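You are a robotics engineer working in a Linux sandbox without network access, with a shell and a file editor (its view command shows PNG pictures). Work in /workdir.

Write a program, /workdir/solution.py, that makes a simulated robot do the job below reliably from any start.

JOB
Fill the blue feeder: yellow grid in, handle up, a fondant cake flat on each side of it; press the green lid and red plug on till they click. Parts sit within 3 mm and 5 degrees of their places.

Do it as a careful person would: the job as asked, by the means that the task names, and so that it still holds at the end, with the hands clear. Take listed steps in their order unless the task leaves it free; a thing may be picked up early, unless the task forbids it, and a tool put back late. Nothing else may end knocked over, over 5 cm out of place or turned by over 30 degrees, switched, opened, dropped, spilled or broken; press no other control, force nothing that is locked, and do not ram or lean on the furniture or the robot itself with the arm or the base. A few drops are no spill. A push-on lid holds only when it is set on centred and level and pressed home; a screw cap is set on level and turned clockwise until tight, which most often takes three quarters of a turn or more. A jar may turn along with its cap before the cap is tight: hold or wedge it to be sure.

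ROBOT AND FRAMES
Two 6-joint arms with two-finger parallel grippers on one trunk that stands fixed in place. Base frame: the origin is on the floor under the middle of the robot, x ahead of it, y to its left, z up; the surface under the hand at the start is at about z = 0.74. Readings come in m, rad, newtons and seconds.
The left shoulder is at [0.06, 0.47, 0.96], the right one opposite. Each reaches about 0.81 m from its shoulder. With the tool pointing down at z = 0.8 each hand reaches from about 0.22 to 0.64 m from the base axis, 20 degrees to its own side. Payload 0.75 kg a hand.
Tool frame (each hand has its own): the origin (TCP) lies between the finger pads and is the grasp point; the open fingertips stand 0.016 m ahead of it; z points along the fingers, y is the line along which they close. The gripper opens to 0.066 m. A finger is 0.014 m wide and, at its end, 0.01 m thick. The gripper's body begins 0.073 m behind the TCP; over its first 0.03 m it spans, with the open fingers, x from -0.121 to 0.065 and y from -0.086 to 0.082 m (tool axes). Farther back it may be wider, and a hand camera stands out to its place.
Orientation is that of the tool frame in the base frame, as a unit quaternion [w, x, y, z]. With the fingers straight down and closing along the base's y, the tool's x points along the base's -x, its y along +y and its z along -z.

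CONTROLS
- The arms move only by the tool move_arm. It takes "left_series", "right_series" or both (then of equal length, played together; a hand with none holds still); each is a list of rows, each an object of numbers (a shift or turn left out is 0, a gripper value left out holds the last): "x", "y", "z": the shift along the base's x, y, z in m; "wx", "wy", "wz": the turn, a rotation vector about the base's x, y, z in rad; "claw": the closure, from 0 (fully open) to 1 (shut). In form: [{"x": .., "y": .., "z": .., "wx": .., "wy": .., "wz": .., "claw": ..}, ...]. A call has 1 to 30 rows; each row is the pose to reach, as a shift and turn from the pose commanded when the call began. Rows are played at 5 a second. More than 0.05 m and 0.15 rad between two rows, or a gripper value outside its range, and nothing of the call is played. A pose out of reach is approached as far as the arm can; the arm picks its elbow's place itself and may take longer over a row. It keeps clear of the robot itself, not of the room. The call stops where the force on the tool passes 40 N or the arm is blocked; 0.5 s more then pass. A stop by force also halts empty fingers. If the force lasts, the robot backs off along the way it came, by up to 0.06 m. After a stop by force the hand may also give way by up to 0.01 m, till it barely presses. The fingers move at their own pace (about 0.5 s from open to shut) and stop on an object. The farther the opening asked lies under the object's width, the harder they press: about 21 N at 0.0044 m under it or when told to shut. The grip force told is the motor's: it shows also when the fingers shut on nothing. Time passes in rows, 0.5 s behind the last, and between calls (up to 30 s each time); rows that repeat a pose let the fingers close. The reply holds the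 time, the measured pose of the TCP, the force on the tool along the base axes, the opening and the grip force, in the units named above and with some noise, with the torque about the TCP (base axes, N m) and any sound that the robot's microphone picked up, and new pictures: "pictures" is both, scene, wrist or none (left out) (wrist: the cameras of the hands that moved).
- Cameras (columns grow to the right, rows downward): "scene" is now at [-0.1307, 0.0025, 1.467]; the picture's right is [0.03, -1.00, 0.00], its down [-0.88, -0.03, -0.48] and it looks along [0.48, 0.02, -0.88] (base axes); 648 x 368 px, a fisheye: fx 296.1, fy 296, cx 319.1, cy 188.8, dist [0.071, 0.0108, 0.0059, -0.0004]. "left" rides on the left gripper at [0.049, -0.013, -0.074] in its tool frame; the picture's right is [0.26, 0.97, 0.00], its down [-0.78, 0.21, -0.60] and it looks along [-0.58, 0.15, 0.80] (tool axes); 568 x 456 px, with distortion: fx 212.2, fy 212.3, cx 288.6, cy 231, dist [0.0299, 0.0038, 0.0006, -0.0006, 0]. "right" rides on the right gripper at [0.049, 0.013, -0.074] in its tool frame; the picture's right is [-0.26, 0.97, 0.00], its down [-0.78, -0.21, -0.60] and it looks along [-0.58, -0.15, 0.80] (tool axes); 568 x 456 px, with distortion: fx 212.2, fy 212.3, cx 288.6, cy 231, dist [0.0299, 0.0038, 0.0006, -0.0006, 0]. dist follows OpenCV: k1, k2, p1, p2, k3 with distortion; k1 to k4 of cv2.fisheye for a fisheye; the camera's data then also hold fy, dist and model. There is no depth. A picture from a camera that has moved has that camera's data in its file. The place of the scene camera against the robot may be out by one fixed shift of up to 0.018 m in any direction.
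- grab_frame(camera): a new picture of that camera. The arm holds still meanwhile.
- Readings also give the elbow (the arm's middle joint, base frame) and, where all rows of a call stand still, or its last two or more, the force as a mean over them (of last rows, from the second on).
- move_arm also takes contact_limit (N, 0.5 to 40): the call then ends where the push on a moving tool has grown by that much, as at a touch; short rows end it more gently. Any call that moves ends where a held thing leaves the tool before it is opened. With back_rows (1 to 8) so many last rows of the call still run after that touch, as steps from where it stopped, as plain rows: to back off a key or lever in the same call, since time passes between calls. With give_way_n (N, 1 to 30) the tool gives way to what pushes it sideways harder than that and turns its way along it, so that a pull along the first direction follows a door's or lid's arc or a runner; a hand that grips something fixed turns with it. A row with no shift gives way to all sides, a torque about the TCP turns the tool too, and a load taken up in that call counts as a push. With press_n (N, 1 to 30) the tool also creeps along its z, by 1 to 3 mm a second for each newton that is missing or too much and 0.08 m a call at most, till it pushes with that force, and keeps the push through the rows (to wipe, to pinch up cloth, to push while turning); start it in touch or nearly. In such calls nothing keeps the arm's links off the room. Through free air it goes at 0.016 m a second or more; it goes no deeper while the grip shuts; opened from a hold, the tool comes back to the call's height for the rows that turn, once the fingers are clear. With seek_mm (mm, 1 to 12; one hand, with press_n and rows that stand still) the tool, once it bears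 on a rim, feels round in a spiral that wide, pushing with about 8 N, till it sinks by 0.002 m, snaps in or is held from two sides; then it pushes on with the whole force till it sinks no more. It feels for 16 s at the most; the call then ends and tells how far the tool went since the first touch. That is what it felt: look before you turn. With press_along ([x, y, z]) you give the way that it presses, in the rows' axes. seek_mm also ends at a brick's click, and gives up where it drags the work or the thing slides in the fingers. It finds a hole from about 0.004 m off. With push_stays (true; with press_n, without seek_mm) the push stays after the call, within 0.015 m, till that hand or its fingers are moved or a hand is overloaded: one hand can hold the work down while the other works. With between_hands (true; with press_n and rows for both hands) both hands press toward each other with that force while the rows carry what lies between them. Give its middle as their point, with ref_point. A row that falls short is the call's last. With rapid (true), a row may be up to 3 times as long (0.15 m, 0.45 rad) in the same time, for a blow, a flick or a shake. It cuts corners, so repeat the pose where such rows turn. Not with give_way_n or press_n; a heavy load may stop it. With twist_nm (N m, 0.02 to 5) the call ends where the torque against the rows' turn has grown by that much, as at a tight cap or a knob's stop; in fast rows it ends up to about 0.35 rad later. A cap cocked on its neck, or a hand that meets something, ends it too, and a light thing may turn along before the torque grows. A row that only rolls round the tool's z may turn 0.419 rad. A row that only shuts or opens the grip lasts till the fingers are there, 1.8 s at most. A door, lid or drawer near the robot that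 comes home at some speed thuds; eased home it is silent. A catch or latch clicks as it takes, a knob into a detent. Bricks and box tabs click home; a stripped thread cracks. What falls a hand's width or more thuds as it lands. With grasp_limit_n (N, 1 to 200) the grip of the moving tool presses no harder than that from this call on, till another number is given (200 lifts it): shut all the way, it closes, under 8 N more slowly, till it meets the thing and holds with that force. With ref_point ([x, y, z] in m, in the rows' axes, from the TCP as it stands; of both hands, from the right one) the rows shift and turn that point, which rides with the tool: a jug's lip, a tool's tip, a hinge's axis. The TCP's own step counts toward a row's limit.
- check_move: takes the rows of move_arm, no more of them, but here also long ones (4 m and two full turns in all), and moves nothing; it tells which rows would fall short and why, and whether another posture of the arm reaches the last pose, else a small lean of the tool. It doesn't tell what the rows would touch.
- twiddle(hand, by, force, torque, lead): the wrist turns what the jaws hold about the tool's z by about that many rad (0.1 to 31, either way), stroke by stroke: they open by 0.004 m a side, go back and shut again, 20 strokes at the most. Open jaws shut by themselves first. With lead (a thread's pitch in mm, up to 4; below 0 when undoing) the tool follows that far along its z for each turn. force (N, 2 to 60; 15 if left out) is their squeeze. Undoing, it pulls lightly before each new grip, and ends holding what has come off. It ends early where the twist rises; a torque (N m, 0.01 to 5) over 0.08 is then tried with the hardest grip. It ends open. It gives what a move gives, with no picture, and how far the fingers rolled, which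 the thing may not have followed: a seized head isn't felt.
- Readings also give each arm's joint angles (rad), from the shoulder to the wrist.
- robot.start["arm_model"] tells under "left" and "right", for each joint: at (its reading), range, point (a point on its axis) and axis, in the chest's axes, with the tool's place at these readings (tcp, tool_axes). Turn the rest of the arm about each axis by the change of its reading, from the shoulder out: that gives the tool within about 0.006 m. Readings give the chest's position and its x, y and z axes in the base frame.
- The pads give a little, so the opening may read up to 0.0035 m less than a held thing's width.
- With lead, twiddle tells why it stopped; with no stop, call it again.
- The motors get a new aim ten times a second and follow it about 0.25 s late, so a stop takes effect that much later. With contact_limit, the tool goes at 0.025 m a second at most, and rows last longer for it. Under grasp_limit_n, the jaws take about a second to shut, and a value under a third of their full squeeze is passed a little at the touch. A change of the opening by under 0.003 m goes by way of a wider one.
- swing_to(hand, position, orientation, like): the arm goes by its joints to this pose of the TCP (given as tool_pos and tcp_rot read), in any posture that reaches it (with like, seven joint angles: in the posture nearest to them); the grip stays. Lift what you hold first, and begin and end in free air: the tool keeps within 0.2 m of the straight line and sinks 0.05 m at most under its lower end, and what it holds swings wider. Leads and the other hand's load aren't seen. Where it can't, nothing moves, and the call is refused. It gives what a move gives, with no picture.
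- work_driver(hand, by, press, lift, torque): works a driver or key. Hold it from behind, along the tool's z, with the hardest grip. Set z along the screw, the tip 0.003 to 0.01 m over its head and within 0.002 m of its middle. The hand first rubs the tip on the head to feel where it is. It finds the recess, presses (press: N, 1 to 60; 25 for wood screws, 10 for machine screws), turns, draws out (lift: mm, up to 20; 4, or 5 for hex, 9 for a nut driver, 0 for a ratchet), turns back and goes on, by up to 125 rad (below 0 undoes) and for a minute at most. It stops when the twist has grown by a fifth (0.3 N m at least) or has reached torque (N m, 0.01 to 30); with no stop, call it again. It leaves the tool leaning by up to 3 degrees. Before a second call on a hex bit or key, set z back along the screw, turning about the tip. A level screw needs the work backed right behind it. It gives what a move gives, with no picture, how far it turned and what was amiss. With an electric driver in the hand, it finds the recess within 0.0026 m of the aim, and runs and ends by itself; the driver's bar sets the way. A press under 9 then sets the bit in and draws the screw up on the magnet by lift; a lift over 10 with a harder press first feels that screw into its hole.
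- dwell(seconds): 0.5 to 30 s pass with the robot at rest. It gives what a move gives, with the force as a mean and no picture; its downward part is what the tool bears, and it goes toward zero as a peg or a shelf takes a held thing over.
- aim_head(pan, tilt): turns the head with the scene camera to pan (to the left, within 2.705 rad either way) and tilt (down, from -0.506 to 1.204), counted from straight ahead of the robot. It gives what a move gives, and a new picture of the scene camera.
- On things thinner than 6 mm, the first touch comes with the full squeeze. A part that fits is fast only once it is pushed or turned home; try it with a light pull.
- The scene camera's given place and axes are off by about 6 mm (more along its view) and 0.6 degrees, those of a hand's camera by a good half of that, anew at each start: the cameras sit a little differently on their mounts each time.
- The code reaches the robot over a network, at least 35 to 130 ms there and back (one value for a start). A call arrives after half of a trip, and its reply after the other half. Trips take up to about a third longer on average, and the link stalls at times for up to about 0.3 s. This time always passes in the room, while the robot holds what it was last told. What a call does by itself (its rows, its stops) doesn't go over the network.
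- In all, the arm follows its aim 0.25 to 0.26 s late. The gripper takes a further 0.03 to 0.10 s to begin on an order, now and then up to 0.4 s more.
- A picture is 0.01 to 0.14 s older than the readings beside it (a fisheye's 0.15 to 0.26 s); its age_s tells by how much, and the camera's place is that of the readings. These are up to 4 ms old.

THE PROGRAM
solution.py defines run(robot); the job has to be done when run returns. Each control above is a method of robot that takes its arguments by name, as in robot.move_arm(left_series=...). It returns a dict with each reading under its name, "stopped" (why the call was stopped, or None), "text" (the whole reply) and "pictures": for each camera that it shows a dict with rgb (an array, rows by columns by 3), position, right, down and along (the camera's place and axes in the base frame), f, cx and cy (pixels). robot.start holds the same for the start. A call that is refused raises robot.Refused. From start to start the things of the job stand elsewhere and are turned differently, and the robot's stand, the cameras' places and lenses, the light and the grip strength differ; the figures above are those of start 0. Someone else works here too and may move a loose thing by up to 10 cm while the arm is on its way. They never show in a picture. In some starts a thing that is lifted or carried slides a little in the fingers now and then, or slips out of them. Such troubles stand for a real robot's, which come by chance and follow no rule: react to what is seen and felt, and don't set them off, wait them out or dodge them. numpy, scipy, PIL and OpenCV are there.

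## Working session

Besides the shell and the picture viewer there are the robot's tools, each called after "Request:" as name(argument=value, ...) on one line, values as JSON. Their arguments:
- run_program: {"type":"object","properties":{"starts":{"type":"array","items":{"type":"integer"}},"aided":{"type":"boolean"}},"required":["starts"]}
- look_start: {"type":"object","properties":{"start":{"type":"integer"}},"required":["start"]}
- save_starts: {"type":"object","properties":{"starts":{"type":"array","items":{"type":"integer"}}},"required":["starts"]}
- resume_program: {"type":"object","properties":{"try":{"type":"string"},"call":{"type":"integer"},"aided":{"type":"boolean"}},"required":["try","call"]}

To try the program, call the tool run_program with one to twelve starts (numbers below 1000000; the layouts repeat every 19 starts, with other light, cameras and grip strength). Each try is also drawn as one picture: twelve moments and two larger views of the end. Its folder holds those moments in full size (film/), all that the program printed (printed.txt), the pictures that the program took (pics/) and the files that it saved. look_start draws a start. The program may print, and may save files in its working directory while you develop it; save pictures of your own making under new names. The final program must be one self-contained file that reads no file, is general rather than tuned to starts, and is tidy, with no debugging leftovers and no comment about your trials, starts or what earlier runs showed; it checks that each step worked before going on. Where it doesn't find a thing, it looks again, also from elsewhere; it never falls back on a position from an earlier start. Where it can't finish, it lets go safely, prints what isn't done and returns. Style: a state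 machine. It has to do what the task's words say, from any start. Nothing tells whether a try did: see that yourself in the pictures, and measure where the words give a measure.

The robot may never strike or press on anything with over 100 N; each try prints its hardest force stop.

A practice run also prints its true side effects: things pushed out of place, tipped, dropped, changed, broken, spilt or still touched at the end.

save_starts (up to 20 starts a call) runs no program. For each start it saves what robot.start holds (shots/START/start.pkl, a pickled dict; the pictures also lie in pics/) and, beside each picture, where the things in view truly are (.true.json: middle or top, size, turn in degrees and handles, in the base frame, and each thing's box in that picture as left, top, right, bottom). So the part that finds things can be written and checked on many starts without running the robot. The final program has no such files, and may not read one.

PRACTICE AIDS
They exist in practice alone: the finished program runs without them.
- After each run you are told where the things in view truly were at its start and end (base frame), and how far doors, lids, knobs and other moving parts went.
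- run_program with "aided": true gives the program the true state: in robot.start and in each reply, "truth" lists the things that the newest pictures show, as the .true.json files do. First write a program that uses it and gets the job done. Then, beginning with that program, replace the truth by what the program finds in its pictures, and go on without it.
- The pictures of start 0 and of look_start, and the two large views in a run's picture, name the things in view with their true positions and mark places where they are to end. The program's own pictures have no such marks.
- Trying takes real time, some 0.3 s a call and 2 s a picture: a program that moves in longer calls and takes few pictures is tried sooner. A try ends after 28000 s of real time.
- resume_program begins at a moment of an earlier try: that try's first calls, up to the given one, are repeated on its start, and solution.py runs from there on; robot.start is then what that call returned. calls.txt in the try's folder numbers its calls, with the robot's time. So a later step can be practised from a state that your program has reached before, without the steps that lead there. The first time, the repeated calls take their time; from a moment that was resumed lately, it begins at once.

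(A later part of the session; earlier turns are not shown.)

```bash
cd /workdir && cat dev/p7_plan.py dev/p8_rig.py
```

```text
# ------------------------------------------------------------------ planning

Step = collections.namedtuple('Step', 'part host seats round grip_height grip_width entry drop tolerance')
CAKE_SEATS = [flat_pose(0, side * 31.5 * MM, 6.7 * MM) for side in (-1, 1)]
STEPS = (
    Step(GRID, FEEDER, [flat_pose(0, 0, 4 * MM)], False, 32 * MM, 4 * MM, 50 * MM, 0, (0.7, 0.7, 0.8)),
    *(Step(cake, FEEDER, CAKE_SEATS, False, 35 * MM, 42 * MM, 47.3 * MM, 22 * MM, (1.1, 0.7, 1.5)) for cake in CAKES),
    Step(LID, FEEDER, [flat_pose(0, 0, 46 * MM)], False, 21 * MM, 37 * MM, 8 * MM, 0, (0.8, 0.8, 0.8)),
    Step(PLUG, LID, [flat_pose(0, 0, 20 * MM)], True, 18 * MM, 30 * MM, 8 * MM, 0, (0.65, 0.65, 5.0)),
)
Plan = collections.namedtuple('Plan', 'cost side grip seat')
PLATFORM_EDGE, PLATFORM_TOP = 0.185, 0.835
BACK_OF_BENCH, BACK_HEIGHT = 0.68, 1.0
CLUTTER_HEIGHT = 0.022


def hand_rotation(heading, tilt):
    """Fingers down, leaning by tilt toward the heading, with the camera behind them."""
    return turn(UP * heading) @ turn([0, -tilt, 0]) @ np.diag([-1.0, 1.0, -1.0])


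def hand_balls(opening):
    """Balls (x, y, z, radius) that enclose a hand from a little behind its fingertips, in its frame."""
    half = opening / MM / 2
    chains = [((0, side * (half + 7), -20, 10), (0, side * (half + 14), -65, 18), 3) for side in (-1, 1)] + [
        ((-4, -68, -102, 20), (-4, 68, -102, 20), 5), ((42, 0, -100, 21), (-55, 0, -120, 25), 2),
        ((-98, 0, -115, 30), (-4, 0, -140, 42), 2), ((-4, 0, -175, 40), (-4, 0, -210, 40), 2)]
    return np.vstack([np.linspace(*chain) for chain in chains]) * MM


def moved_balls(place, balls):
    return np.c_[apply(place, balls[:, :3]), balls[:, 3]]


def gap_between(balls, others):
    return (np.linalg.norm(balls[:, None, :3] - others[:, :3], axis=2) - balls[:, 3:] - others[:, 3]).min()


class Planner:
    """Chooses grips, viewpoints and paths from what is believed of the scene."""

    def __init__(self, belief):
        self.belief, self.arms = belief, belief.arms

    def strain(self, side, joints):
        """How awkward a posture is; infinite if the arm can't work in it."""
        if joints is None:
            return np.inf
        arm = self.arms[side]
        stretch = np.linalg.norm(arm.wrist(arm.forward(joints)) - arm.shoulder)
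        margin = min((joints - arm.limits[:, 0]).min(), (arm.limits[:, 1] - joints).min())
        if stretch > 0.598 or joints[4] < 0.22 or margin < 0.05:
            return np.inf
        excess = np.array([(stretch - 0.55) / 0.02, (0.6 - joints[4]) / 0.15, (0.3 - margin) / 0.1])
        return (np.maximum(excess, 0) ** 2).sum() + 0.3 * joints[3] ** 2

    def balls(self, side, joints, opening=OPEN):
        """Balls round a hand, its forearm and what it holds."""
        arm, hand = self.arms[side], self.belief.hand_at(side, joints)
        forearm = np.linspace(arm.wrist(arm.forward(joints)), arm.elbow(joints), 6)[1:]
        groups = [moved_balls(hand, hand_balls(opening)), np.c_[forearm, np.full(5, 0.042)]]
        for name in self.belief.held_by(side):
            shape = SHAPES[name]
            base = [(x * shape.half_length, y * shape.half_width, 0, 0) for x in (-1, 0, 1) for y in (-1, 0, 1)]
            groups.append(moved_balls(hand @ self.belief.values[name], np.array(base)))
        return np.vstack(groups)

    def obstacles(self, without=()):
        """The parts that no hand holds, as (base frame to box frame, half sizes)."""
        return [(inverse(self.belief.place(name) @ pose(UP * SHAPES[name].height / 2)),
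                 np.array([SHAPES[name].half_length, SHAPES[name].half_width, SHAPES[name].height / 2]))
                for name in self.belief.known() if self.belief.parents[name] not in SIDES and name not in without]

    @staticmethod
    def gap(balls, obstacles, floor=TABLE):
        """The least distance from the balls to the obstacles, the table and the robot's own platform."""
        centres = balls[:, :3]
        gaps = [centres[:, 2] - floor, np.maximum(centres[:, 0] - PLATFORM_EDGE, centres[:, 2] - PLATFORM_TOP)]
        for to_box, half in obstacles:
            beyond = np.abs(apply(to_box, centres)) - half
            gaps.append(np.linalg.norm(np.maximum(beyond, 0), axis=1) + np.minimum(beyond.max(1), 0))
        return (np.min(gaps, axis=0) - balls[:, 3]).min()

    @staticmethod
    def overhang(balls):
        """How far the balls reach to the back of the bench, where tall things may stand."""
        return max(0.0, np.minimum(balls[:, 0] - BACK_OF_BENCH, BACK_HEIGHT - balls[:, 2]).max() + 0.03)

    def effort(self, side, hand, opening, obstacles, rise):
        """The cost of working with the hand at that pose and of coming down to it from above."""
        cost = max(self.strain(side, self.belief.joints_for(side, raised(hand, up))) for up in (0, rise))
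        if np.isfinite(cost):
            balls = moved_balls(hand, hand_balls(opening))
            gap = self.gap(balls[[1, 2, *range(4, len(balls))]], obstacles)
            cost += (max(0, 0.02 - gap) / 0.005) ** 2 + (self.overhang(balls) / 0.02) ** 2 if gap > 0 else np.inf
        return cost

    def pick_cost(self, step, side, grip, obstacles):
        tilt = np.arcsin(grip[2, 0])
        hand = self.belief.place(step.part) @ grip
        return (tilt / (14 * DEG)) ** 2 + self.effort(side, hand, step.grip_width + 0.016, obstacles, 0.06)

    def seat_cost(self, step, side, grip, seat, obstacles):
        hand = raised(self.belief.place(step.host) @ seat @ grip, step.drop)
        return self.effort(side, hand, step.grip_width, obstacles, step.entry + 0.03 - step.drop)

    def cost(self, step, plan):
        obstacles = self.obstacles([step.part])
        return (self.pick_cost(step, plan.side, plan.grip, obstacles)
                + self.seat_cost(step, plan.side, plan.grip, plan.seat, obstacles))

    def best_turn(self, step, side, grip, seat, obstacles):
        """Of the seat's equivalent turns, the easiest with this grip. Returns its cost and the turned seat."""
        seats = [seat @ flat_pose(0, 0, 0, yaw * DEG) for yaw in range(0, 360, 20 if step.round else 180)]
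        return min(((self.seat_cost(step, side, grip, seat, obstacles), seat) for seat in seats),
                   key=lambda option: option[0])

    def plan(self, step, seat):
        """The easiest way to take a part to a seat with one grip; its side is None if there is none."""
        obstacles = self.obstacles([step.part])
        headings = range(0, 360, 15 if step.part in (LID, PLUG) else 180)
        best = Plan(np.inf, None, None, None)
        for tilt, side in itertools.product((0, 10, -10, *range(15, 60, 5), -20), SIDES):
            grips = [pose(UP * step.grip_height, hand_rotation(heading * DEG, tilt * DEG)) for heading in headings]
            picks = [self.pick_cost(step, side, grip, obstacles) for grip in grips if (tilt / 14) ** 2 < best.cost]
            for index in np.argsort(picks)[:1 if step.round else None]:
                if picks[index] < best.cost:
                    cost, turned = self.best_turn(step, side, grips[index], seat, obstacles)
                    if picks[index] + cost < best.cost:
                        best = Plan(picks[index] + cost, side, grips[index], turned)
        return best

    def viewpoint(self, side, target, others):
        """Joints from which that hand's camera sees round the target, clear of the other arm's balls; or None."""
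        centre, obstacles, options = target[:3, 3], self.obstacles(), []
        rim = apply(target, [(x, y, 0) for x in (-0.058, 0, 0.058) for y in (-0.066, 0, 0.066)])
        for distance, elevation, heading in itertools.product((0.22, 0.26, 0.3, 0.35), (32, 42, 52), range(0, 360, 15)):
            elevation, heading = elevation * DEG, heading * DEG
            eye = centre - distance * turn(UP * heading) @ [np.cos(elevation), 0, -np.sin(elevation)]
            rotation = hand_rotation(heading, 76 * DEG - elevation)
            joints = self.belief.joints_for(side, pose(eye - rotation @ self.belief.mounts[side][:3, 3], rotation))
            cost = 0.3 * self.strain(side, joints)
            if np.isfinite(cost):
                balls = self.balls(side, joints)
                room = min(gap_between(balls, others), self.gap(balls, obstacles, TABLE + CLUTTER_HEIGHT))
                if room > 0.035 and not self.overhang(balls):
                    lines = np.linspace(eye, rim, 20)[:-2, :, None]
                    hidden = (np.linalg.norm(lines - others[:, :3], axis=3) < others[:, 3]).any((0, 2)).mean()
                    cost += (distance / 0.12) ** 2 + 8 * hidden + (max(0, 0.06 - room) / 0.015) ** 2
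                    cost += np.cos(2 * (heading - yaw_of(target))) ** 2 + abs(elevation / DEG - 42) / 15
                    options.append((cost + (np.abs(joints - self.arms[side].joints).max() > 0.15), joints))
        return min(options, key=lambda option: option[0])[1] if options else None

    def lifted(self, side, path):
        """The path, lifted at the shoulder wherever it would come near something on the bench."""
        obstacles, shoulder, lifts = self.obstacles(), np.eye(6)[1], np.zeros(len(path))
        for index, joints in enumerate(path):
            while lifts[index] < 0.7:
                balls = self.balls(side, joints - shoulder * lifts[index])
                if self.gap(balls, obstacles, TABLE + CLUTTER_HEIGHT) > 0.022 and self.overhang(balls) < 0.015:
                    break
                lifts[index] += 0.015
        apart = np.abs(np.subtract.outer(np.arange(len(path)), np.arange(len(path))))
        lifts = (lifts - 0.025 * np.maximum(apart - 1, 0)).max(1)
        return [*(path - np.outer(lifts, shoulder)), path[-1]]

    def route(self, side, goal):
        """A path in joints to the goal, swung outward at the waist if the other arm is in the way; or None."""
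        start, partner = self.arms[side].joints, self.balls(other(side), self.arms[other(side)].joints)

        def room(joints):
            return gap_between(self.balls(side, joints), partner)

        def swung(joints, angle):
            return joints - np.eye(6)[0] * np.clip(joints[0] + 0.3, 0, angle)

        if room(goal) < 0.025:
            return None
        needed = min(0.04, room(start) - 0.004, room(goal) - 0.004)
        for leave, arrive in sorted(itertools.product((0, 0.3, 0.7), repeat=2), key=sum):
            corners = [start, swung(start, leave), swung(goal, arrive), goal]
            legs = [np.linspace(a, b, int(np.ceil(np.abs(b - a).max() / 0.06)), endpoint=False)
                    for a, b in zip(corners, corners[1:])]
            path = self.lifted(side, np.vstack([*legs, goal]))
            if min(map(room, path)) > needed:
                return path
        return None

# ------------------------------------------------------------------ moving and looking

class Trouble(Exception):
    """Something that makes the present try at a step pointless."""


class Rig:
    """Moves the arms by their joints, making up for friction, and keeps the belief up to date."""

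    ROW = np.array([0.025, 0.09])  # the longest shift and turn of a row

    def __init__(self, robot):
        self.robot = robot
        self.arms = {side: Arm(side, robot.start) for side in SIDES}
        self.belief = Belief(self.arms)
        self.planner = Planner(self.belief)
        self.whites, self.views, self.calibrated, self.stirred = {}, {}, set(), set()
        self.clicks = 0
        self._take(robot.start)
        self.belief.set_scene_camera(self.views['scene'].read_pose)
        self.calibrate()

    def _take(self, reply):
        for side, arm in self.arms.items():
            before = arm.joints
            arm.read(reply)
            self.belief.doubt_arm(side, DRIFT * np.sqrt(np.abs(arm.joints - before).max()))
        self.views = {camera: View(picture, self.whites.get(camera))
                      for camera, picture in (reply.get('pictures') or {}).items()}
        self.whites.update({camera: view.white for camera, view in self.views.items()})
        self.clicks += bool(re.search('heard:.*(snap|click)', reply['text']))
        return reply

    def calibrate(self):
        """Finds where the hand cameras sit, if that isn't known yet and the newest pictures show it."""
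        for side in set(SIDES) & set(self.views) - self.calibrated:
            mount = calibrate_mount(self.views[side], side, self.arms[side].opening)
            trace('mount', side, mount is not None)  #dev
            if mount is not None:
                self.belief.set_mount(side, mount)
                self.calibrated.add(side)

    def aim_head(self, pan, tilt):
        self._take(self.robot.aim_head(pan=pan, tilt=tilt))
        self.belief.set_scene_camera(self.views['scene'].read_pose)

    # -- moving

    def _command(self, side, aims, slack=0.045):
        """Commands these joints, one row each."""
        arm = self.arms[side]
        origin = arm.forward(arm.joints + arm.play)
        self.stirred.add(side)
        for first in range(0, len(aims), 30):
            tools = [arm.forward(aim) for aim in aims[first:first + 30]]
            rows = [dict(zip(('x', 'y', 'z', 'wx', 'wy', 'wz'), map(float, difference(tool, origin))))
                    for tool in tools]
            stopped = self._take(self.robot.move_arm(**{side + '_series': rows}))['stopped']
            origin = tools[-1]
            arm.play = aims[first:first + 30][-1] - arm.joints
            if stopped or np.linalg.norm(origin[:3, 3] - arm.forward(arm.joints)[:3, 3]) > slack:
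                arm.play, arm.ways = arm.play * (not stopped), np.zeros(6)
                raise Trouble(stopped or f'the {side} arm fell short')

    def follow(self, side, path, pace=1.0):
        """Takes the arm through these readings of its joints, to within a few millimetres."""
        arm = self.arms[side]
        joints, play, aims = arm.joints, arm.play, []
        for goal in path:
            change = goal - joints
            lead = np.where(np.abs(change) > 1e-3, np.sign(change) * PLAY, play)
            step = difference(arm.forward(goal + lead), arm.forward(joints + play))
            count = np.ceil(max(*np.linalg.norm(step.reshape(2, 3), axis=1) / self.ROW / pace,
                                np.abs(change).max() / 0.12, 1))
            aims += list(np.linspace(joints + play, goal + lead, int(count) + 1)[1:])
            joints, play = goal, lead
        last = aims[-2] if len(aims) > 1 else arm.joints + arm.play
        self._command(side, aims[:-1] + [0.25 * last + 0.75 * aims[-1], aims[-1]])
        arm.play, arm.ways = play, np.sign(play)

    def joints_for(self, side, hand):
        joints = self.belief.joints_for(side, hand)
        if joints is None:
            raise Trouble(f'a pose is out of reach of the {side} hand')
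        return joints

    def glide(self, side, hand):
        """Takes the hand to a pose along a straight line."""
        start = self.belief.place(side)
        step = difference(hand, start)
        parts = np.linspace(0, 1, 2 + int(np.linalg.norm(step[:3]) / 0.02))[1:]
        self.follow(side, [self.joints_for(side, nudged(start, step * part)) for part in parts], 0.5)

    def rise(self, side, height):
        """Lifts the hand: straight up if the arm reaches there, else by the shoulder."""
        above = raised(self.belief.place(side), height)
        if self.belief.joints_for(side, above) is None:
            self.follow(side, [self.arms[side].joints - np.eye(6)[1] * height / 0.6], 0.5)
        else:
            self.glide(side, above)

    def steer(self, side, name, goal, tolerance):
        """Lowers a hand, or the part that it holds, onto a pose in short steps, till it is there or bears on something.

        The wrist makes up for the way the shoulder and the elbow stick and slip.
        """
        arm, commanded, clicks = self.arms[side], self.belief.place(name)[2, 3], self.clicks
        steps = []  #dev
        for _ in range(30):
            here, hand = self.belief.place(name), self.belief.place(side)
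            miss, off = difference(goal, here), misfit(here, goal, tolerance)
            steps.append(f'{off:.1f}/{-miss[2] / MM:.0f}')  #dev
            down = min(-miss[2], 4 * MM) * (-miss[2] > 1.5 * MM and off < 2.5)
            if (not down and off < 1) or commanded < here[2, 3] - 18 * MM or self.clicks > clicks:
                break
            change = self.joints_for(side, raised(hand, -down)) - self.joints_for(side, hand)
            change[3:] += 0.75 * np.linalg.solve(arm.slopes(here)[[0, 1, 5], 3:], miss[[0, 1, 5]])
            ways = np.sign(change) * (np.abs(change) > 1e-3)
            kick, arm.ways = PLAY * np.repeat([0.7, 0.45], 3) * (ways - arm.ways), ways
            self._command(side, [arm.joints + arm.play + change + kick])
            commanded -= down
        trace('   steer', *steps, show(difference(self.belief.place(name), goal)))  #dev

    def bring(self, side, name, goal, tolerance):
        """Brings a hand, or the part that it holds, to a pose from above."""
        for _ in range(2):
            miss = difference(goal, self.belief.place(name))
            if sideways(miss) > 3 * MM or leaning(miss) > 1.8 * DEG or miss[2] > 2.5 * MM:
                height = np.clip(-miss[2] - 10 * MM, 9 * MM, None)
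                self.glide(side, raised(goal, height) @ inverse(self.belief.place(name)) @ self.belief.place(side))
        self.steer(side, name, goal, tolerance)

    def travel(self, side, goal):
        """Goes round the parts and the other arm to a posture; an empty other hand makes way if it must."""
        path = self.planner.route(side, goal)
        if path is None and not self.belief.held_by(other(side)):
            self.park(other(side))
            path = self.planner.route(side, goal)
        if path is None:
            raise Trouble('the arms are in each other\'s way')
        self.follow(side, path)

    def park(self, side):
        sign = 1 if side == 'left' else -1
        goal = self.joints_for(side, pose((0.36, 0.55 * sign, 0.98), hand_rotation(-sign * 30 * DEG, 0)))
        if np.abs(goal - self.arms[side].joints).max() > 0.15:
            path = self.planner.route(side, goal)
            if path is None:
                raise Trouble('the arms are in each other\'s way')
            self.follow(side, path)

    def set_opening(self, side, opening):
        if abs(opening - self.arms[side].opening) > 1 * MM:
            self._take(self.robot.move_arm(**{side + '_series': [{'claw': float(np.clip(1 - opening / OPEN, 0, 1))}]}))

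    def press(self, side, force):
        """Pushes straight down by commanding the joints as far ahead as that force bends them, and eases off again."""
        arm = self.arms[side]
        resting = arm.joints + arm.play
        bend = -force * arm.slopes(self.belief.place(side))[2] / STIFFNESS
        shares = np.linspace(0, 1, 9)
        self._command(side, [resting + bend * share for share in (*shares[1:], 1, 1, 1)], slack=np.inf)
        trace('   press', force, LOG[-1][2][side + '_contact_force'], LOG[-1][2][side + '_tool_pos'], show(difference(arm.forward(arm.joints), arm.forward(resting))))  #dev
        self._command(side, list(np.linspace(resting + bend, arm.joints, 7)[1:]), slack=np.inf)
        arm.ways = np.zeros(6)
        trace('   eased', LOG[-1][2][side + '_contact_force'], LOG[-1][2][side + '_tool_pos'])  #dev

    # -- looking

    def snap(self, cameras):
        """Takes new pictures with these cameras, the arms at rest."""
        hands = [camera for camera in cameras if camera in SIDES]
        which = 'wrist' if 'scene' not in cameras else 'both' if hands else 'scene'
        rows = {side + '_series': [{'z': 0.0}] for side in hands or SIDES[:1]}
        self._take(self.robot.move_arm(**rows, pictures=which))
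        self.belief.loosen('scene', variances(0.1, 0.01))
        for side in SIDES:
            self.belief.doubt_arm(side, BACKLASH * (1 if side in self.stirred else 0.15))
        self.stirred.clear()

    def look(self, cameras, *names):
        """Brings the parts up to date from new pictures. Returns those that no camera saw."""
        self.snap(cameras)
        unseen = self.belief.observe({camera: self.views[camera] for camera in cameras}, names)
        overlay(self, cameras, names)  #dev
        return unseen
```

```bash
cd /workdir && cat dev/p9_job.py; cat dev/hooks.py dev/build.py dev/ed.py
```

```text
# ------------------------------------------------------------------ the job

HEAD_AIMS = ((0.05, 0.95), (0.5, 0.85), (-0.4, 0.85))
RIM = 54 * MM
PRESSES = {LID: (16, 24, 32), PLUG: (10, 16, 24)}
LOOSE_TOLERANCE = (1.5, 1.5, 2.0)
TRIES_PER_STEP, TRIES_PER_GRIP, MOST_STATES = 10, 4, 400


class Job:
    """The state machine. Each state is a method that returns the next state, or None at the end."""

    def __init__(self, robot):
        self.rig, self.refusal = Rig(robot), robot.Refused
        self.belief, self.planner = self.rig.belief, self.rig.planner
        self.todo, self.seats, self.flaws = list(STEPS), {}, []
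        self.step = self.plan = self.origin = None
        self.holding = self.released = self.inspected = False
        self.eyes = []
        self.setbacks = self.setbacks_in_grip = self.clicks_before = 0

    def run(self):
        state = self.survey
        for count in itertools.count():
            trace('==', state.__name__, self.step.part if self.step else '')  #dev
            try:
                state = self.give_up() if count == MOST_STATES else state()
            except (Trouble, self.refusal) as trouble:
                print(f'{state.__name__}: {trouble}')
                trace('TROUBLE', trouble)  #dev
                self.setbacks += 1
                self.setbacks_in_grip += 1
                state = self.recover if self.setbacks < TRIES_PER_STEP else self.give_up
            if state is None:
                break
        undone = self.flaws + [f'the {step.part} is not in its place' for step in self.todo]
        print('Not done: ' + '; '.join(undone) if undone else 'The feeder is filled and shut.')

    # -- where things are and should be

    @property
    def side(self):
        return self.plan.side

    @property
    def clicked(self):
        return self.step.part in PRESSES and self.rig.clicks > self.clicks_before

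    def free_seats(self, step):
        return [seat for seat in step.seats
                if not any(np.allclose(seat[:3, 3], taken[:3, 3]) for taken in self.seats.values())]

    def grip_pose(self, height=0.0):
        return raised(self.belief.place(self.step.part) @ self.plan.grip, height)

    def seat_pose(self, height=0.0):
        return raised(self.belief.place(self.step.host) @ self.plan.seat, height)

    def hand_for(self, place):
        """The pose of the hand at which the held part has that pose."""
        return place @ inverse(self.belief.values[self.step.part])

    def offset(self, height=0.0):
        """The shift and turn of the part from that far above its seat, in its host's axes."""
        in_host = inverse(self.belief.place(self.step.host)) @ self.belief.place(self.step.part)
        offset = difference(in_host, raised(self.plan.seat, height))
        offset[5] *= not self.step.round
        return offset

    def fingertips_over_rim(self):
        hand = inverse(self.belief.place(FEEDER)) @ self.belief.place(self.side)
        return apply(hand, FINGERTIPS)[:, 2].min() - RIM

    def grip_holds(self):
        opening, width = self.rig.arms[self.side].opening, self.step.grip_width
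        return max(1.0 * MM, width - 4.5 * MM) < opening < width + 3 * MM

    # -- looking

    def watch(self, cameras, *names):
        """Looks at parts that have to be in sight for the step to go on."""
        if self.holding and not self.grip_holds():
            raise Trouble(f'the {self.step.part} has left the fingers')
        unseen = self.rig.look(cameras, *names)
        for name in unseen:
            if self.belief.parents[name] not in SIDES:
                self.belief.lose(name)
        if unseen:
            raise Trouble(f'the {unseen[0]} isn\'t where it was')

    def watch_seat(self):
        self.watch(self.eyes, self.step.part, self.step.host)
        trace('   offset', show(self.offset()), 'in hand', show(difference(self.belief.values[self.step.part], inverse(self.plan.grip))), true_offset(self))  #dev

    def lookouts(self):
        """Takes pictures from ever more places, and yields the cameras that took them."""
        rig = self.rig
        rig.snap([*SIDES, 'scene'])
        yield from (*SIDES, 'scene')
        free = [side for side in SIDES if not self.belief.held_by(side)]
        for side in sorted(SIDES, key=free.__contains__, reverse=True):
            rig.park(side)
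        for aim in (*HEAD_AIMS, HEAD_AIMS[0]):
            rig.aim_head(*aim)
            yield 'scene'
        for side in free:
            sign = 1 if side == 'left' else -1
            for x, y in ((0.3, 0.4), (0.5, 0.4), (0.48, 0.15), (0.3, 0.15)):
                heading = np.arctan2(y - 0.47, x) * sign
                rig.travel(side, rig.joints_for(side, pose((x, y * sign, 0.9), hand_rotation(heading, 0))))
                rig.snap([side])
                yield side
            rig.park(side)

    def find(self, *names):
        """Searches for those of the parts whose places aren't known."""
        missing, cameras = [name for name in names if name not in self.belief.known()], self.lookouts()
        while missing:
            camera = next(cameras, None)
            if camera is None:
                raise Trouble(f'the {missing[0]} is nowhere to be seen')
            missing = [name for name in missing if not self.belief.search(camera, self.rig.views[camera], name)]
            trace('   searched', camera, 'missing', missing)  #dev

    def post(self, side, target, keep_clear):
        """Sets an empty hand where its camera sees the target. Returns whether there is such a place."""
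        viewpoint = self.planner.viewpoint(side, target, keep_clear)
        path = None if viewpoint is None else self.planner.route(side, viewpoint)
        if path is None:
            self.rig.park(side)
            return False
        self.rig.set_opening(side, OPEN)
        if np.abs(viewpoint - self.rig.arms[side].joints).max() > 0.03:
            self.rig.follow(side, path)
        return True

    def post_observer(self):
        """Has the free hand look on while the part goes into its seat."""
        rig, side, step = self.rig, self.side, self.step
        postures = [rig.joints_for(side, self.hand_for(self.seat_pose(up))) for up in (step.drop, step.entry + 0.03)]
        holder = np.vstack([self.planner.balls(side, joints) for joints in (*postures, rig.arms[side].joints)])
        posted = self.post(other(side), self.seat_pose(step.entry), holder)
        self.eyes = [other(side), 'scene', side] if posted else [side, 'scene']

    # -- moving the held part

    def over_seat(self, height):
        """The pose to steer the held part to, that far above its seat. A round part keeps its turn."""
        goal = self.seat_pose(height)
        spin = difference(self.belief.place(self.step.part), goal)[5] * self.step.round
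        return goal @ flat_pose(0, 0, 0, spin)

    def bring_over_seat(self, height, tolerance):
        """Steers the held part that far above its seat, and looks. Returns how far off it is, in tolerances."""
        self.rig.bring(self.side, self.step.part, self.over_seat(height), tolerance)
        self.watch_seat()
        return misfit(self.belief.place(self.step.part), self.over_seat(height), tolerance)

    def touched(self):
        """Allows for the part and its host having shifted each other."""
        self.belief.loosen(self.belief.root(self.step.host), variances((1.5, 1.5, 0), (0, 0, 1)))
        self.belief.loosen(self.step.part, variances(0.5, 1))

    # -- states

    def survey(self):
        """Takes the hands out of the head camera's sight and finds the parts."""
        for side in SIDES:
            self.rig.park(side)
        if self.rig.calibrated != set(SIDES):
            self.rig.snap(SIDES)
            self.rig.calibrate()
        self.rig.aim_head(*HEAD_AIMS[0])
        for name in SHAPES:
            self.belief.search('scene', self.rig.views['scene'], name)
        trace('known', self.belief.known())  #dev
        return self.choose

    def choose(self):
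        """Picks the next step, and the hand, grip and seat for it. The cakes go in either order."""
        if not self.todo:
            return self.finish
        steps = [step for step in self.todo if step.seats is self.todo[0].seats]
        self.find(steps[0].host, *(step.part for step in steps))
        ways = [[(self.planner.plan(step, seat), step) for step, seat in zip(steps, seats)]
                for seats in itertools.permutations(self.free_seats(steps[0]))]
        way = min(ways, key=lambda way: sum(min(plan.cost, 1e3) for plan, _ in way))
        plan, self.step = min(way, key=lambda entry: entry[0].cost)
        if plan.side is None:
            print(f'choose: no hand can take the {self.step.part} to its place')
            return self.give_up if self.inspected else self.inspect
        self.plan = plan
        trace('plan', self.step.part, self.side, round(self.plan.cost, 1), 'tilt', round(-np.arcsin(self.plan.grip[2, 0]) / DEG))  #dev
        return self.approach

    def inspect(self):
        """Looks from nearby at a part that seems out of reach, and at its host."""
        self.inspected = True
        for name in (self.step.part, self.step.host):
            place = self.belief.place(name)
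            side = SIDES[int(place[1, 3] < 0)]
            self.rig.park(other(side))
            if self.post(side, place, self.planner.balls(other(side), self.rig.arms[other(side)].joints)):
                self.watch([side, 'scene'], name)
        return self.choose

    def approach(self):
        """Goes above the part, and makes sure that it is still there and that the plan still holds."""
        rig, side, planned = self.rig, self.side, self.grip_pose()
        rig.set_opening(side, self.step.grip_width + 0.02)
        rig.travel(side, rig.joints_for(side, self.grip_pose(0.06)))
        self.watch([side], self.step.part)
        moved = sideways(difference(self.grip_pose(), planned)) > 0.03
        return self.choose if moved or self.planner.cost(self.step, self.plan) > self.plan.cost + 5 else self.reach

    def reach(self):
        """Brings the open fingers down on either side of the part."""
        rig, side, part = self.rig, self.side, self.step.part
        hover = SHAPES[part].height - self.step.grip_height + 16 * MM
        for _ in range(4):
            rig.glide(side, self.grip_pose(hover))
            self.watch([side], part)
            if sideways(difference(self.belief.place(side), self.grip_pose())) < 6 * MM:
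                rig.bring(side, side, self.grip_pose(), LOOSE_TOLERANCE)
                self.watch([side], part)
                miss = difference(self.belief.place(side), self.grip_pose())
                trace('   grip error', show(miss))  #dev
                if sideways(miss) < 3 * MM and -3.5 * MM < miss[2] < 2.5 * MM:
                    return self.grasp
                rig.rise(side, hover)
        raise Trouble(f'the fingers won\'t come to the {part}')

    def grasp(self):
        """Shuts the fingers, which centre the part between them, and lifts it."""
        rig, side, part = self.rig, self.side, self.step.part
        self.origin, planned = self.belief.place(part), inverse(self.plan.grip)
        rig.set_opening(side, 0)
        trace('   width', rig.arms[side].opening)  #dev
        if not self.grip_holds():
            raise Trouble(f'the fingers missed the {part}')
        shift = difference(inverse(self.belief.place(side)) @ self.origin, planned) * [1, 0, 1, 0, 1, 0]
        spread = variances((1.5, 0.5, 1.5), (1, 2, 2.5 if part == LID else 0.7))
        self.belief.put(part, self.belief.place(side) @ nudged(planned, shift), side, spread)
        self.holding, self.setbacks_in_grip, self.clicks_before = True, 0, rig.clicks
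        rig.rise(side, 0.03)
        self.watch([side], part)
        trace('   in hand', show(difference(self.belief.values[part], planned)))  #dev
        return self.carry

    def carry(self):
        """Takes the part above its seat, with the other hand looking on."""
        rig, side, step = self.rig, self.side, self.step
        self.find(step.host)
        grip = inverse(self.belief.values[step.part])
        cost, seat = self.planner.best_turn(step, side, grip, self.plan.seat, self.planner.obstacles())
        if np.isfinite(cost):
            self.plan = self.plan._replace(seat=seat)
        elif self.setbacks_in_grip:
            return self.set_down
        self.post_observer()
        self.watch(self.eyes, step.host)
        before = rig.arms[other(side)].joints
        rig.travel(side, rig.joints_for(side, self.hand_for(self.seat_pose(step.entry + 0.03))))
        if np.abs(rig.arms[other(side)].joints - before).max() > 0.1:
            self.post_observer()
        self.belief.loosen(step.part, variances(0.3, (0.3, 1.5, 0.3)))
        self.watch_seat()
        return self.carry if sideways(self.offset()) > 0.025 else self.align

    def align(self):
        """Brings the part right above the rim that it has to pass."""
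        step, cake = self.step, self.step.part in CAKES
        for attempt in range(6):
            off = self.bring_over_seat(step.entry + 7 * MM, LOOSE_TOLERANCE if cake else step.tolerance)
            if off < 1.4 + 0.2 * attempt and leaning(self.offset()) < 2 * DEG:
                return self.lower_cake if cake else self.lower
        raise Trouble(f'the {step.part} won\'t line up with its place')

    def lower(self):
        """Lowers the part past the rim and, unless it has caught there, all the way."""
        rig, step = self.rig, self.step
        rig.steer(self.side, step.part, self.over_seat(max(step.entry - 10 * MM, 1.5 * MM)), step.tolerance)
        self.make_sure_below(step.entry - 2.5 * MM)
        if step.part in PRESSES:
            return self.press
        rig.glide(self.side, self.hand_for(self.seat_pose(-3 * MM)))
        self.make_sure_below(5 * MM)
        return self.release

    def make_sure_below(self, height):
        self.touched()
        self.watch_seat()
        offset = self.offset()
        if offset[2] > height or sideways(offset) > 3 * MM or leaning(offset) > 3.5 * DEG:
            raise Trouble(f'the {self.step.part} has caught on the {self.step.host}')

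    def lower_cake(self):
        """The fingers don't fit in beside a cake, so it is lowered till their tips are just above the rim."""
        for attempt in range(8):
            off = self.bring_over_seat(self.offset()[2] - self.fingertips_over_rim() + 4 * MM, self.step.tolerance)
            trace('   tips', round(self.fingertips_over_rim() / MM, 1), 'off', round(off, 2))  #dev
            if off < 1.15 + 0.1 * attempt and 1.3 * MM < self.fingertips_over_rim() < 7 * MM:
                return self.release
        raise Trouble(f'the {self.step.part} won\'t come down on its place')

    def press(self):
        """Presses ever harder till the part clicks."""
        for force in PRESSES[self.step.part]:
            if not self.clicked:
                self.rig.press(self.side, force)
                self.touched()
        if not self.clicked:
            raise Trouble(f'the {self.step.part} didn\'t click')
        return self.release

    def release(self):
        """Opens the fingers and takes the hand up."""
        rig, side, step = self.rig, self.side, self.step
        rest = nudged(self.plan.seat, self.offset() * [1, 1, 0, 0, 0, 1] * (step.part in CAKES))
        self.holding, self.released = False, True
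        self.belief.put(step.part, self.belief.place(step.host) @ rest, step.host, variances((1.5, 1.5, 1), (1, 1, 2)))
        self.belief.loosen(self.belief.root(step.host), variances((3, 3, 0), (0, 0, 2)))
        rig.set_opening(side, step.grip_width + 0.016)
        rig.rise(side, 0.07 - step.drop)
        return self.check

    def check(self):
        """Measures how the part has come to rest. A grid that isn't down is taken up again."""
        rig, step = self.rig, self.step
        unseen = step.part in rig.look(self.eyes, step.host, step.part)
        if unseen:
            rig.park(self.side)
            unseen = step.part in rig.look([other(self.side), 'scene'], step.host, step.part)
        offset = self.offset()
        trace('FINAL offset', step.part, show(offset), true_offset(self))  #dev
        in_place = np.linalg.norm(offset[:3]) < 3 * MM and np.linalg.norm(offset[3:]) < 5 * DEG
        self.released = False
        if step.part == GRID and (unseen or not in_place):
            raise Trouble('the grid doesn\'t lie on the feeder\'s floor')
        if not self.clicked and (unseen or not in_place):
            self.flaws.append(f'the {step.part} ' + ('doesn\'t show in its place' if unseen else 'lies off its place'))
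        self.seats[step.part] = self.plan.seat
        self.todo.remove(step)
        self.setbacks, self.inspected = 0, False
        return self.choose

    def recover(self):
        """Gets the hand clear after a setback, and goes on from whatever it still holds."""
        if self.plan is None:
            return self.choose
        rig, side, part = self.rig, self.side, self.step.part
        if self.holding and self.clicked:
            return self.release
        if self.holding and not self.grip_holds():
            self.holding = False
            self.belief.put(part, self.belief.place(part), None, variances(20, 20))
            self.belief.lose(part)
        if not self.holding and rig.arms[side].opening < self.step.grip_width + 2 * MM:
            rig.set_opening(side, self.step.grip_width + 0.012)
        underside = self.belief.place(part if self.holding else side)[2, 3]
        if underside < TABLE + 0.1:
            rig.rise(side, TABLE + 0.11 - underside)
        if not self.holding:
            return self.check if self.released else self.choose
        self.belief.cov += self.belief.leeway(part)
        self.watch([side], part)
        return self.carry if self.setbacks_in_grip < TRIES_PER_GRIP else self.set_down

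    def set_down(self):
        """Puts the held part back where it came from."""
        rig, side, part = self.rig, self.side, self.step.part
        rig.travel(side, rig.joints_for(side, self.hand_for(raised(self.origin, 0.04))))
        rig.bring(side, part, raised(self.origin, -2 * MM), LOOSE_TOLERANCE)
        rig.set_opening(side, self.step.grip_width + 0.02)
        self.holding = False
        self.belief.put(part, self.origin, None, variances((4, 4, 0.1), (0.1, 0.1, 4)))
        rig.rise(side, 0.06)
        return self.choose

    def give_up(self):
        """Lets go safely."""
        try:
            if self.holding and self.clicked:
                self.release()
            elif self.holding and self.grip_holds():
                self.set_down()
            self.finish()
        except (Trouble, self.refusal) as trouble:
            print(f'give_up: {trouble}')

    def finish(self):
        for side in sorted(SIDES, key=lambda side: self.plan is not None and side != self.side):
            self.rig.park(side)


def run(robot):
    Job(robot).run()

# ------------------------------------------------------------------ development hooks
import pickle, traceback, os
LOG, LINES, NOTES = [], [], []
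TN = {'fondant feeder': FEEDER, 'bee grid': GRID, 'feeder lid': LID, 'vent plug': PLUG, 'fondant cake': 'cake'}
def show(d): return '[' + ' '.join('%.1f' % v for v in np.r_[d[:3] / MM, d[3:] / DEG]) + ']'
def trace(*a):
    LINES.append(f'{len(LOG) - 1:3d} ' + ' '.join(map(str, a)))
def checkpoint(job, state): pass
def note(camera, name, s, surprise):
    NOTES.append(f'{camera[0]}{camera[-1]*(camera[-1]==chr(33))}:{name[:4]} ' + (f'{s.support:.2f}/{s.edges}/{surprise:.0f}' if s else '-'))
def overlay(rig, cameras, names):
    trace('   see', '  '.join(NOTES)); NOTES.clear()
    b = rig.belief
    LOG[-1][3].update(bodies={c: [(n, p) for n, (_, p) in zip(*b.bodies(c))] for c in cameras},
                      places={n: b.place(n) for n in [*b.known(), *SIDES]}, names=names,
                      belief=pickle.dumps((b.values, b.parents, b.mounts, b.cov)), lost=set(b.lost))
def true_offset(job):
    T = LOG[-1][2].get('truth')
    if not T: return ''
    hosts = [t for t in T if TN.get(t['name']) == job.step.host]
    parts = [t for t in T if TN.get(t['name'], '-') in job.step.part]
    if not hosts or not parts: return ''
    h, mine = hosts[0], job.belief.place(job.step.host)
    yaw = yaw_of(mine) + wrapped(h['yaw'] * DEG - yaw_of(mine), np.pi) if job.step.host == FEEDER else yaw_of(mine)
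    offs = [turn(-UP * yaw) @ (np.array(p['centre']) - h['centre']) - job.plan.seat[:3, 3] * [1, 1, 0] for p in parts]
    k = int(np.argmin([np.hypot(*o[:2]) for o in offs]))
    return 'TRUE %.1f %.1f z%.0f yaw%.0f feeder %s' % (*offs[k][:2] / MM, parts[k]['centre'][2] * 1e3, wrapped(parts[k]['yaw'] * DEG - yaw, np.pi) / DEG, [round(c * 1e3) for c in h['centre']])
class Recorder:
    def __init__(s, robot):
        s._r, s.start, s.Refused = robot, robot.start, robot.Refused
        LOG.append(('start', {}, robot.start, {}))
    def __getattr__(s, name):
        def call(**kw):
            if LOG[-1][2]['t'] > 1100: raise RuntimeError('dev time cap')
            rep = getattr(s._r, name)(**kw)
            LOG.append((name, kw, rep, {}))
            extra = [l for l in rep['text'].split('\n') if not l.startswith(('left', 'right', 'chest', 'head', 't:', 'stops so far'))]
            if extra: trace('   TEXT', ' | '.join(extra)[:300])
            return rep
        return call
_run = run
def run(robot):
    try:
        _run(Recorder(robot))
    except Exception:
        trace(traceback.format_exc()); print(traceback.format_exc()[-600:])
    finally:
        open('trace.txt', 'w').write('\n'.join(LINES) + '\n')
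        pickle.dump(LOG, open('log.pkl', 'wb'))
        print('t', LOG[-1][2]['t'], '; '.join(l.split('FINAL offset')[1] for l in LINES if 'FINAL' in l))
import sys,re
parts=('p1_geom','p2_shapes','p2b_parts','p3_view','p4_search','p5_arm','p6_belief','p7_plan','p8_rig','p9_job')
src='\n'.join(open(f'/workdir/dev/{f}.py').read() for f in parts)
if 'final' in sys.argv: src=''.join(l for l in src.splitlines(True) if not l.rstrip().endswith('#dev'))
else: src+=open('/workdir/dev/hooks.py').read()
compile(src,'solution','exec')
open('/workdir/solution.py','w').write(src); print(len(src.splitlines()),'lines')
def sub(f,a,b,n=1):
    p=f'/workdir/dev/{f}.py'; s=open(p).read(); assert s.count(a)>=1,(f,a); assert n==0 or s.count(a)==n,(f,a,s.count(a)); open(p,'w').write(s.replace(a,b))
def between(f,a,b,new):
    p=f'/workdir/dev/{f}.py'; s=open(p).read(); i=s.index(a); j=len(s) if b is None else s.index(b,i); open(p,'w').write(s[:i]+new+s[j:])
```

```bash
cd /workdir && ls; ls tries 2>/dev/null | tail -30; cat dev/lib.py dev/rp.py dev/t12.py dev/ov.py dev/calls.py
```

```text
dev
dev_bak1
dev_bak2
dev_bak3
my
pics
runs
shots
solution.py
start0
import sys,pickle,json,time,glob
for f in ('p1_geom','p2_shapes','p2b_parts','p3_view','p4_search','p5_arm','p6_belief','p7_plan'): exec(compile(open(f'/workdir/dev/{f}.py').read(),f,'exec'))
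sys.path.insert(0,"/workdir/dev"); from mont import *
np.set_printoptions(precision=2,suppress=True,linewidth=200)
TN={'fondant feeder':FEEDER,'bee grid':GRID,'feeder lid':LID,'vent plug':PLUG,'fondant cake':'cake'}
def draw(view,bodies,s=2,g=.8):
    im=cv2.resize((255*(view.rgb/255)**g).astype(np.uint8),None,fx=s,fy=s,interpolation=cv2.INTER_CUBIC)
    for i in range(len(bodies)):
        try: pts,px,n,k=expected_edges(view,bodies,i)
        except Exception: continue
        for p,kk in zip(px,k): cv2.circle(im,tuple(np.round(((p+.5)*s-.5)*8).astype(int)),7,[(255,0,255),(0,255,0),(0,255,255),(255,0,0)][kk],-1,cv2.LINE_AA,3)
    return im
def restore(log,i,j=None):
    """belief as after look i (arms read from call j)"""
    arms={h:Arm(h,log[0][2]) for h in SIDES}; B=Belief(arms)
    for a in arms.values(): a.read(log[i if j is None else j][2])
    B.values,B.parents,B.mounts,B.cov=pickle.loads(log[i][3]['belief'])
    return B
def show(d): return '[' + ' '.join('%.1f' % v for v in np.r_[d[:3] / MM, d[3:] / DEG]) + ']'
exec(open('/workdir/dev/lib.py').read())
# replays the looks of the stretches in which a part is held over its host; prints estimate minus truth in the host's axes
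NOTES=[]
def note(camera,name,s,surprise): NOTES.append(f'{camera[0]}{camera[-1]*(camera[-1]==chr(33))}:{name[:4]} ' + (f'{s.support:.2f}/{s.edges}/{surprise:.0f}' if s else '-'))
exec(os.environ.get('PATCH','')) if (os:=__import__('os')) else 0
E={}
for run in [a for a in sys.argv[1:] if a[0]!='-']:
  log=pickle.load(open(f'runs/{run}/log.pkl','rb')); B=None; last=None
  for i,(name,kw,rep,ex) in enumerate(log):
    if B is not None:
        for side,arm in B.arms.items():
            q=arm.joints; arm.read(rep); B.doubt_arm(side,DRIFT*np.sqrt(np.abs(arm.joints-q).max()))
            if kw.get(side+'_series') and not kw.get('pictures'): stirred.add(side)
    if 'belief' not in ex: continue
    names=ex['names']; parents=pickle.loads(ex['belief'])[1]
    if B is not None and len(names)==2 and parents[names[0]] in SIDES and B.parents[names[0]] in SIDES:
        part,host=names; side=parents[part]
        B.loosen('scene',variances(.1,.01))
        for s in SIDES: B.doubt_arm(s,BACKLASH*(1 if s in stirred else .15))
        if part not in CAKES and (inverse(B.place(host))@B.place(part))[2,3]<{GRID:.05,LID:.053,PLUG:.027}[part]:
            B.loosen(B.root(host),variances((1.5,1.5,0),(0,0,1))); B.loosen(part,variances(.5,1))
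        stirred=set(); t0=time.time()
        B.observe({c:View(rep['pictures'][c],whites.get(c)) for c in (other(side),'scene',side) if c in rep['pictures']},names)
        T=rep.get('truth') or []
        hs=[t for t in T if TN.get(t['name'])==host]; ps=[t for t in T if TN.get(t['name'],'-') in part]
        def rel(P): 
            return (inverse(P[host])@P[part]@pose(UP*{GRID:.0225,LID:.014,PLUG:.0115}.get(part,.019)))[:3,3]
        new=rel({n:B.place(n) for n in names}); old=rel(ex['places']); txt=''
        if hs and ps:
            h=hs[0]; mine=yaw_of(B.place(host)); yaw=mine+wrapped(h['yaw']*DEG-mine,np.pi)*(host==FEEDER)
            tr=min((turn(-UP*yaw)@(np.array(p['centre'])-h['centre']) for p in ps),key=lambda o:np.hypot(*(o-new)[:2]))
            E.setdefault(part[-4:],[]).append(np.r_[(new-tr)[:2],(old-tr)[:2]]*1e3); txt=f'new {E[part[-4:]][-1][:2]} old {E[part[-4:]][-1][2:]}'
        if '-v' in sys.argv: print(i,txt,'  '.join(NOTES),'%.1fs'%(time.time()-t0))
        NOTES.clear()
    else:
        B=restore(log,i); B.lost=ex['lost']; stirred=set()
        whites={c:View(p).white for c,p in log[0][2]['pictures'].items()}
for k,e in E.items(): e=np.array(e); print(k,len(e),'rms new/old',np.sqrt((e**2).mean(0)),'mean',e.mean(0),'max',np.abs(e).max(0))
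exec(open('/workdir/dev/lib.py').read())
R={}
for run in sys.argv[1:]:
  log=pickle.load(open(f'runs/{run}/log.pkl','rb')); whites={c:View(p).white for c,p in log[0][2]['pictures'].items()}
  for i,(name,kw,rep,ex) in enumerate(log):
    for c,b in ex.get('bodies',{}).items():
        todo=[(n,p) for n,p in b if n in ex['names'] and n not in CAKES]
        if not todo: continue
        v=View(rep['pictures'][c],whites[c])
        for n,p in todo: R.setdefault((run,n,c[0]),[]).append((i,spill(v,SHAPES[n],p)))
for k,r in sorted(R.items()): print(*k,len(r),' '.join(f'{i}:{s:.2f}' for i,s in r if s>0.03))
exec(open('/workdir/dev/lib.py').read())
# usage: ov.py run calls(comma) [cams] [crop px] [scale]
log=pickle.load(open(f'runs/{sys.argv[1]}/log.pkl','rb'))
cams=sys.argv[3] if len(sys.argv)>3 else 'lrs'
ims=[]
for i in map(int,sys.argv[2].split(',')):
    name,kw,rep,ex=log[i]
    for c,p in (rep.get('pictures') or {}).items():
        if c[0] not in cams: continue
        v=View(p); b=ex.get('bodies',{}).get(c,[]); bodies=[(SHAPES[n],q) for n,q in b]
        s=4 if c=='scene' else 1.5
        if 'raw' in sys.argv: bodies=[]
        im=draw(v,bodies,s)
        pts=[v.project(q[:3,3]) for n,q in b if n==ex['names'][0]]
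        cx,cy=(pts[0]*s if pts else np.array(im.shape[1::-1])/2)
        W,H=620,520
        x0=int(np.clip(cx-W/2,0,im.shape[1]-W)); y0=int(np.clip(cy-H/2,0,im.shape[0]-H))
        ims.append(lab(im[y0:y0+H,x0:x0+W],f'{i}{c}'))
montage(ims,'my/a.png',3)
exec(open('/workdir/dev/lib.py').read())
# usage: calls.py run side a-b,...
log=pickle.load(open(f'runs/{sys.argv[1]}/log.pkl','rb')); side={'l':'left','r':'right'}[sys.argv[2]]
for rg in sys.argv[3].split(','):
  a,b=map(int,(rg+'-'+rg).split('-')[:2])
  for i in range(a,b+1):
    name,kw,rep,ex=log[i]; rows=kw.get(side+'_series',[])
    last={k:round(v*(1e3 if k!='claw' else 1),2 if k=='claw' else 0) for k,v in rows[-1].items()} if rows else ''
    print(i,len(rows),' '.join(f'{k}{v:g}' for k,v in dict(last).items()),{k:v for k,v in kw.items() if 'series' not in k} or '','|',rep[side+'_tool_pos'],rep[side+'_contact_force'],rep[side+'_width'],rep['t'])
    if rep.get('truth') and rep.get('pictures'):
        T={(t['name'],tuple(t['centre'])):t for t in rep['truth'] if t['name'] in TN}
        print('      ','; '.join(f"{TN[t['name']][:4]} {[round(c*1e3) for c in t['centre']]} {t.get('yaw')}"+(f" tilt {t['tilt']}" if t.get('tilt') else '') for t in T.values()))
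```

```bash
cd /workdir && ls runs; cat dev/xlib.py dev/x3.py | head -80; for r in runs/01[678]*; do echo $r; grep -h " see " $r/trace.txt | grep -oE "[lrs]!?:[a-z ]{3,4} +[0-9.]+/[0-9]+/[0-9]+" | awk -F/ '$3>30' | tr '\n' ';'; echo; done
```

```text
002_start1
003_start0
004_start0
004_start11
005_start0
006_start0
007_start0
008_start0
009_start20
009_start21
009_start22
010_start0
011_start20
012_start20
013_start20
014_start20
015_start20
016_start22
017_start21
018_start27
018_start29
018_start34
import pickle, numpy as np, cv2
from scipy.spatial.transform import Rotation as Rot
def qmat(q): return Rot.from_quat([q[1],q[2],q[3],q[0]]).as_matrix()
def rv(v): return Rot.from_rotvec(v).as_matrix()
DOWN=np.diag([-1.,1,-1])
def orient(yaw,tilt):
    # yaw: heading that the camera looks along; tilt: fingers lean forward along that heading
    return rv([0,0,np.radians(yaw)])@rv([0,-np.radians(tilt),0])@DOWN
class X:
    def __init__(s,robot):
        s.r=robot; s.last=robot.start; s.log=[('start',{},robot.start,None)]
        s.cmd={h:[np.array(s.last[h+'_tool_pos']),qmat(s.last[h+'_tcp_rot'])] for h in('left','right')}
    def rec(s,name,kw,rep):
        s.last=rep if 'left_tool_pos' in rep else s.last
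        s.log.append((name,kw,rep,{h:[c[0].copy(),c[1].copy()] for h,c in s.cmd.items()}))
        return rep
    def pose(s,h): return np.array(s.last[h+'_tool_pos']),qmat(s.last[h+'_tcp_rot'])
    def go(s,h,p,R=None,claw=None,step=0.03,hold=1,**kw):
        p0,R0=s.cmd[h]
        if R is None: R=R0
        d=np.array(p)-p0; w=Rot.from_matrix(R@R0.T).as_rotvec()
        n=int(max(1,np.ceil(np.linalg.norm(d)/step),np.ceil(np.linalg.norm(w)/0.12)))
        if n+hold>30:
            s.go(h,p0+d/2,rv(w/2)@R0,claw,step,0); return s.go(h,p,R,claw,step,hold,**kw)
        rows=[]
        for i in list(range(1,n+1))+[n]*hold:
            a=i/n
            row=dict(zip(['x','y','z','wx','wy','wz'],map(float,np.r_[d*a,w*a])))
            if claw is not None: row['claw']=claw
            rows.append(row)
        rep=s.r.move_arm(**{h+'_series':rows},**kw)
        s.cmd[h]=[np.array(p,float),R]
        s.rec('move',dict(h=h,**kw),rep)
        pm,Rm=s.pose(h)
        print(len(s.log)-1,h,'cmd',np.round(p,4),'err',np.round((pm-p)*1000,1),np.round(np.degrees(Rot.from_matrix(Rm@R.T).as_rotvec()),2),'F',rep[h+'_contact_force'],'w',rep[h+'_width'],rep['stopped'])
        return rep
    def frame(s,c):
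        return s.rec('frame',dict(c=c),s.r.grab_frame(camera=c))
    def save(s):
        pickle.dump(s.log,open('log.pkl','wb'))

def run(robot):
    robot=Recorder(robot)
    rig=Rig(robot); rng=np.random.default_rng(1)
    np.set_printoptions(precision=1,formatter={'float':'{:5.1f}'.format},linewidth=200)
    try:
      for side,P in (('left',pose((0.40,-0.08,0.87),hand_rotation(-np.pi/2,25*DEG))),('right',pose((0.33,0.05,0.86),hand_rotation(np.pi/2,-10*DEG)))):
        rig.park(other(side)); arm=rig.arms[side]; B=rig.belief
        rig.follow(side,[rig.joints_for(side,raised(P,0.05))])
        for trial in range(4):
            want=nudged(P,np.r_[rng.uniform(-5,5,2)*MM,0,rng.uniform(-1,1,3)*DEG])
            rig.glide(side,raised(want,0.04)); rig.glide(side,raised(want,0.02))
            trace(side,'glide',difference(B.place(side),raised(want,0.02))*1e3,'play',arm.play*1e3)
            ways=np.sign(arm.play)
            for h in (17,14,14,14,11,8,5,2,0,0,0):
                hand=B.place(side); down=max(0,hand[2,3]-want[2,3]-h*MM); down*=down>0.7*MM
                ch=rig.joints_for(side,raised(hand,-down))-arm.joints
                J=np.array([difference(B.hand_at(side,arm.joints+np.eye(6)[j]*1e-4),hand)/1e-4 for j in (3,4,5)]).T
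                e=difference(want,hand)[[0,1,5]]
                ch[3:]+=np.linalg.solve(J[[0,1,5]],e)*0.9
                new=np.where(np.abs(ch)>1.2e-3,np.sign(ch),ways)
                aim=arm.joints+arm.play+ch+(new-ways)*PLAY*0.6; ways=new
                rig._command(side,[aim])
                trace(side,h,difference(B.place(side),raised(want,h*MM))*1e3,'ch',ch*1e3,'play',arm.play*1e3)
        rig.rise(side,0.08)
    finally:
        open('trace.txt','w').write('\n'.join(LINES)+'\n')
runs/016_start22
l:feed 0.69/76/34;l:feed 0.76/102/52;r:lid 0.82/161/72;l:lid 0.92/201/42;r:lid 0.93/159/41;
runs/017_start21
l:firs 0.75/88/39;l:feed 0.54/59/51;r:feed 0.82/201/37;l:feed 0.55/68/35;l:seco 0.58/60/53;r:lid 0.76/148/98;
runs/018_start27
l:grid 0.95/286/151;l:seco 0.69/83/32;l:seco 0.71/55/48;l:feed 0.93/315/292;
runs/018_start29

runs/018_start34
r:feed 0.62/38/57;r!:feed 0.90/385/100;
```

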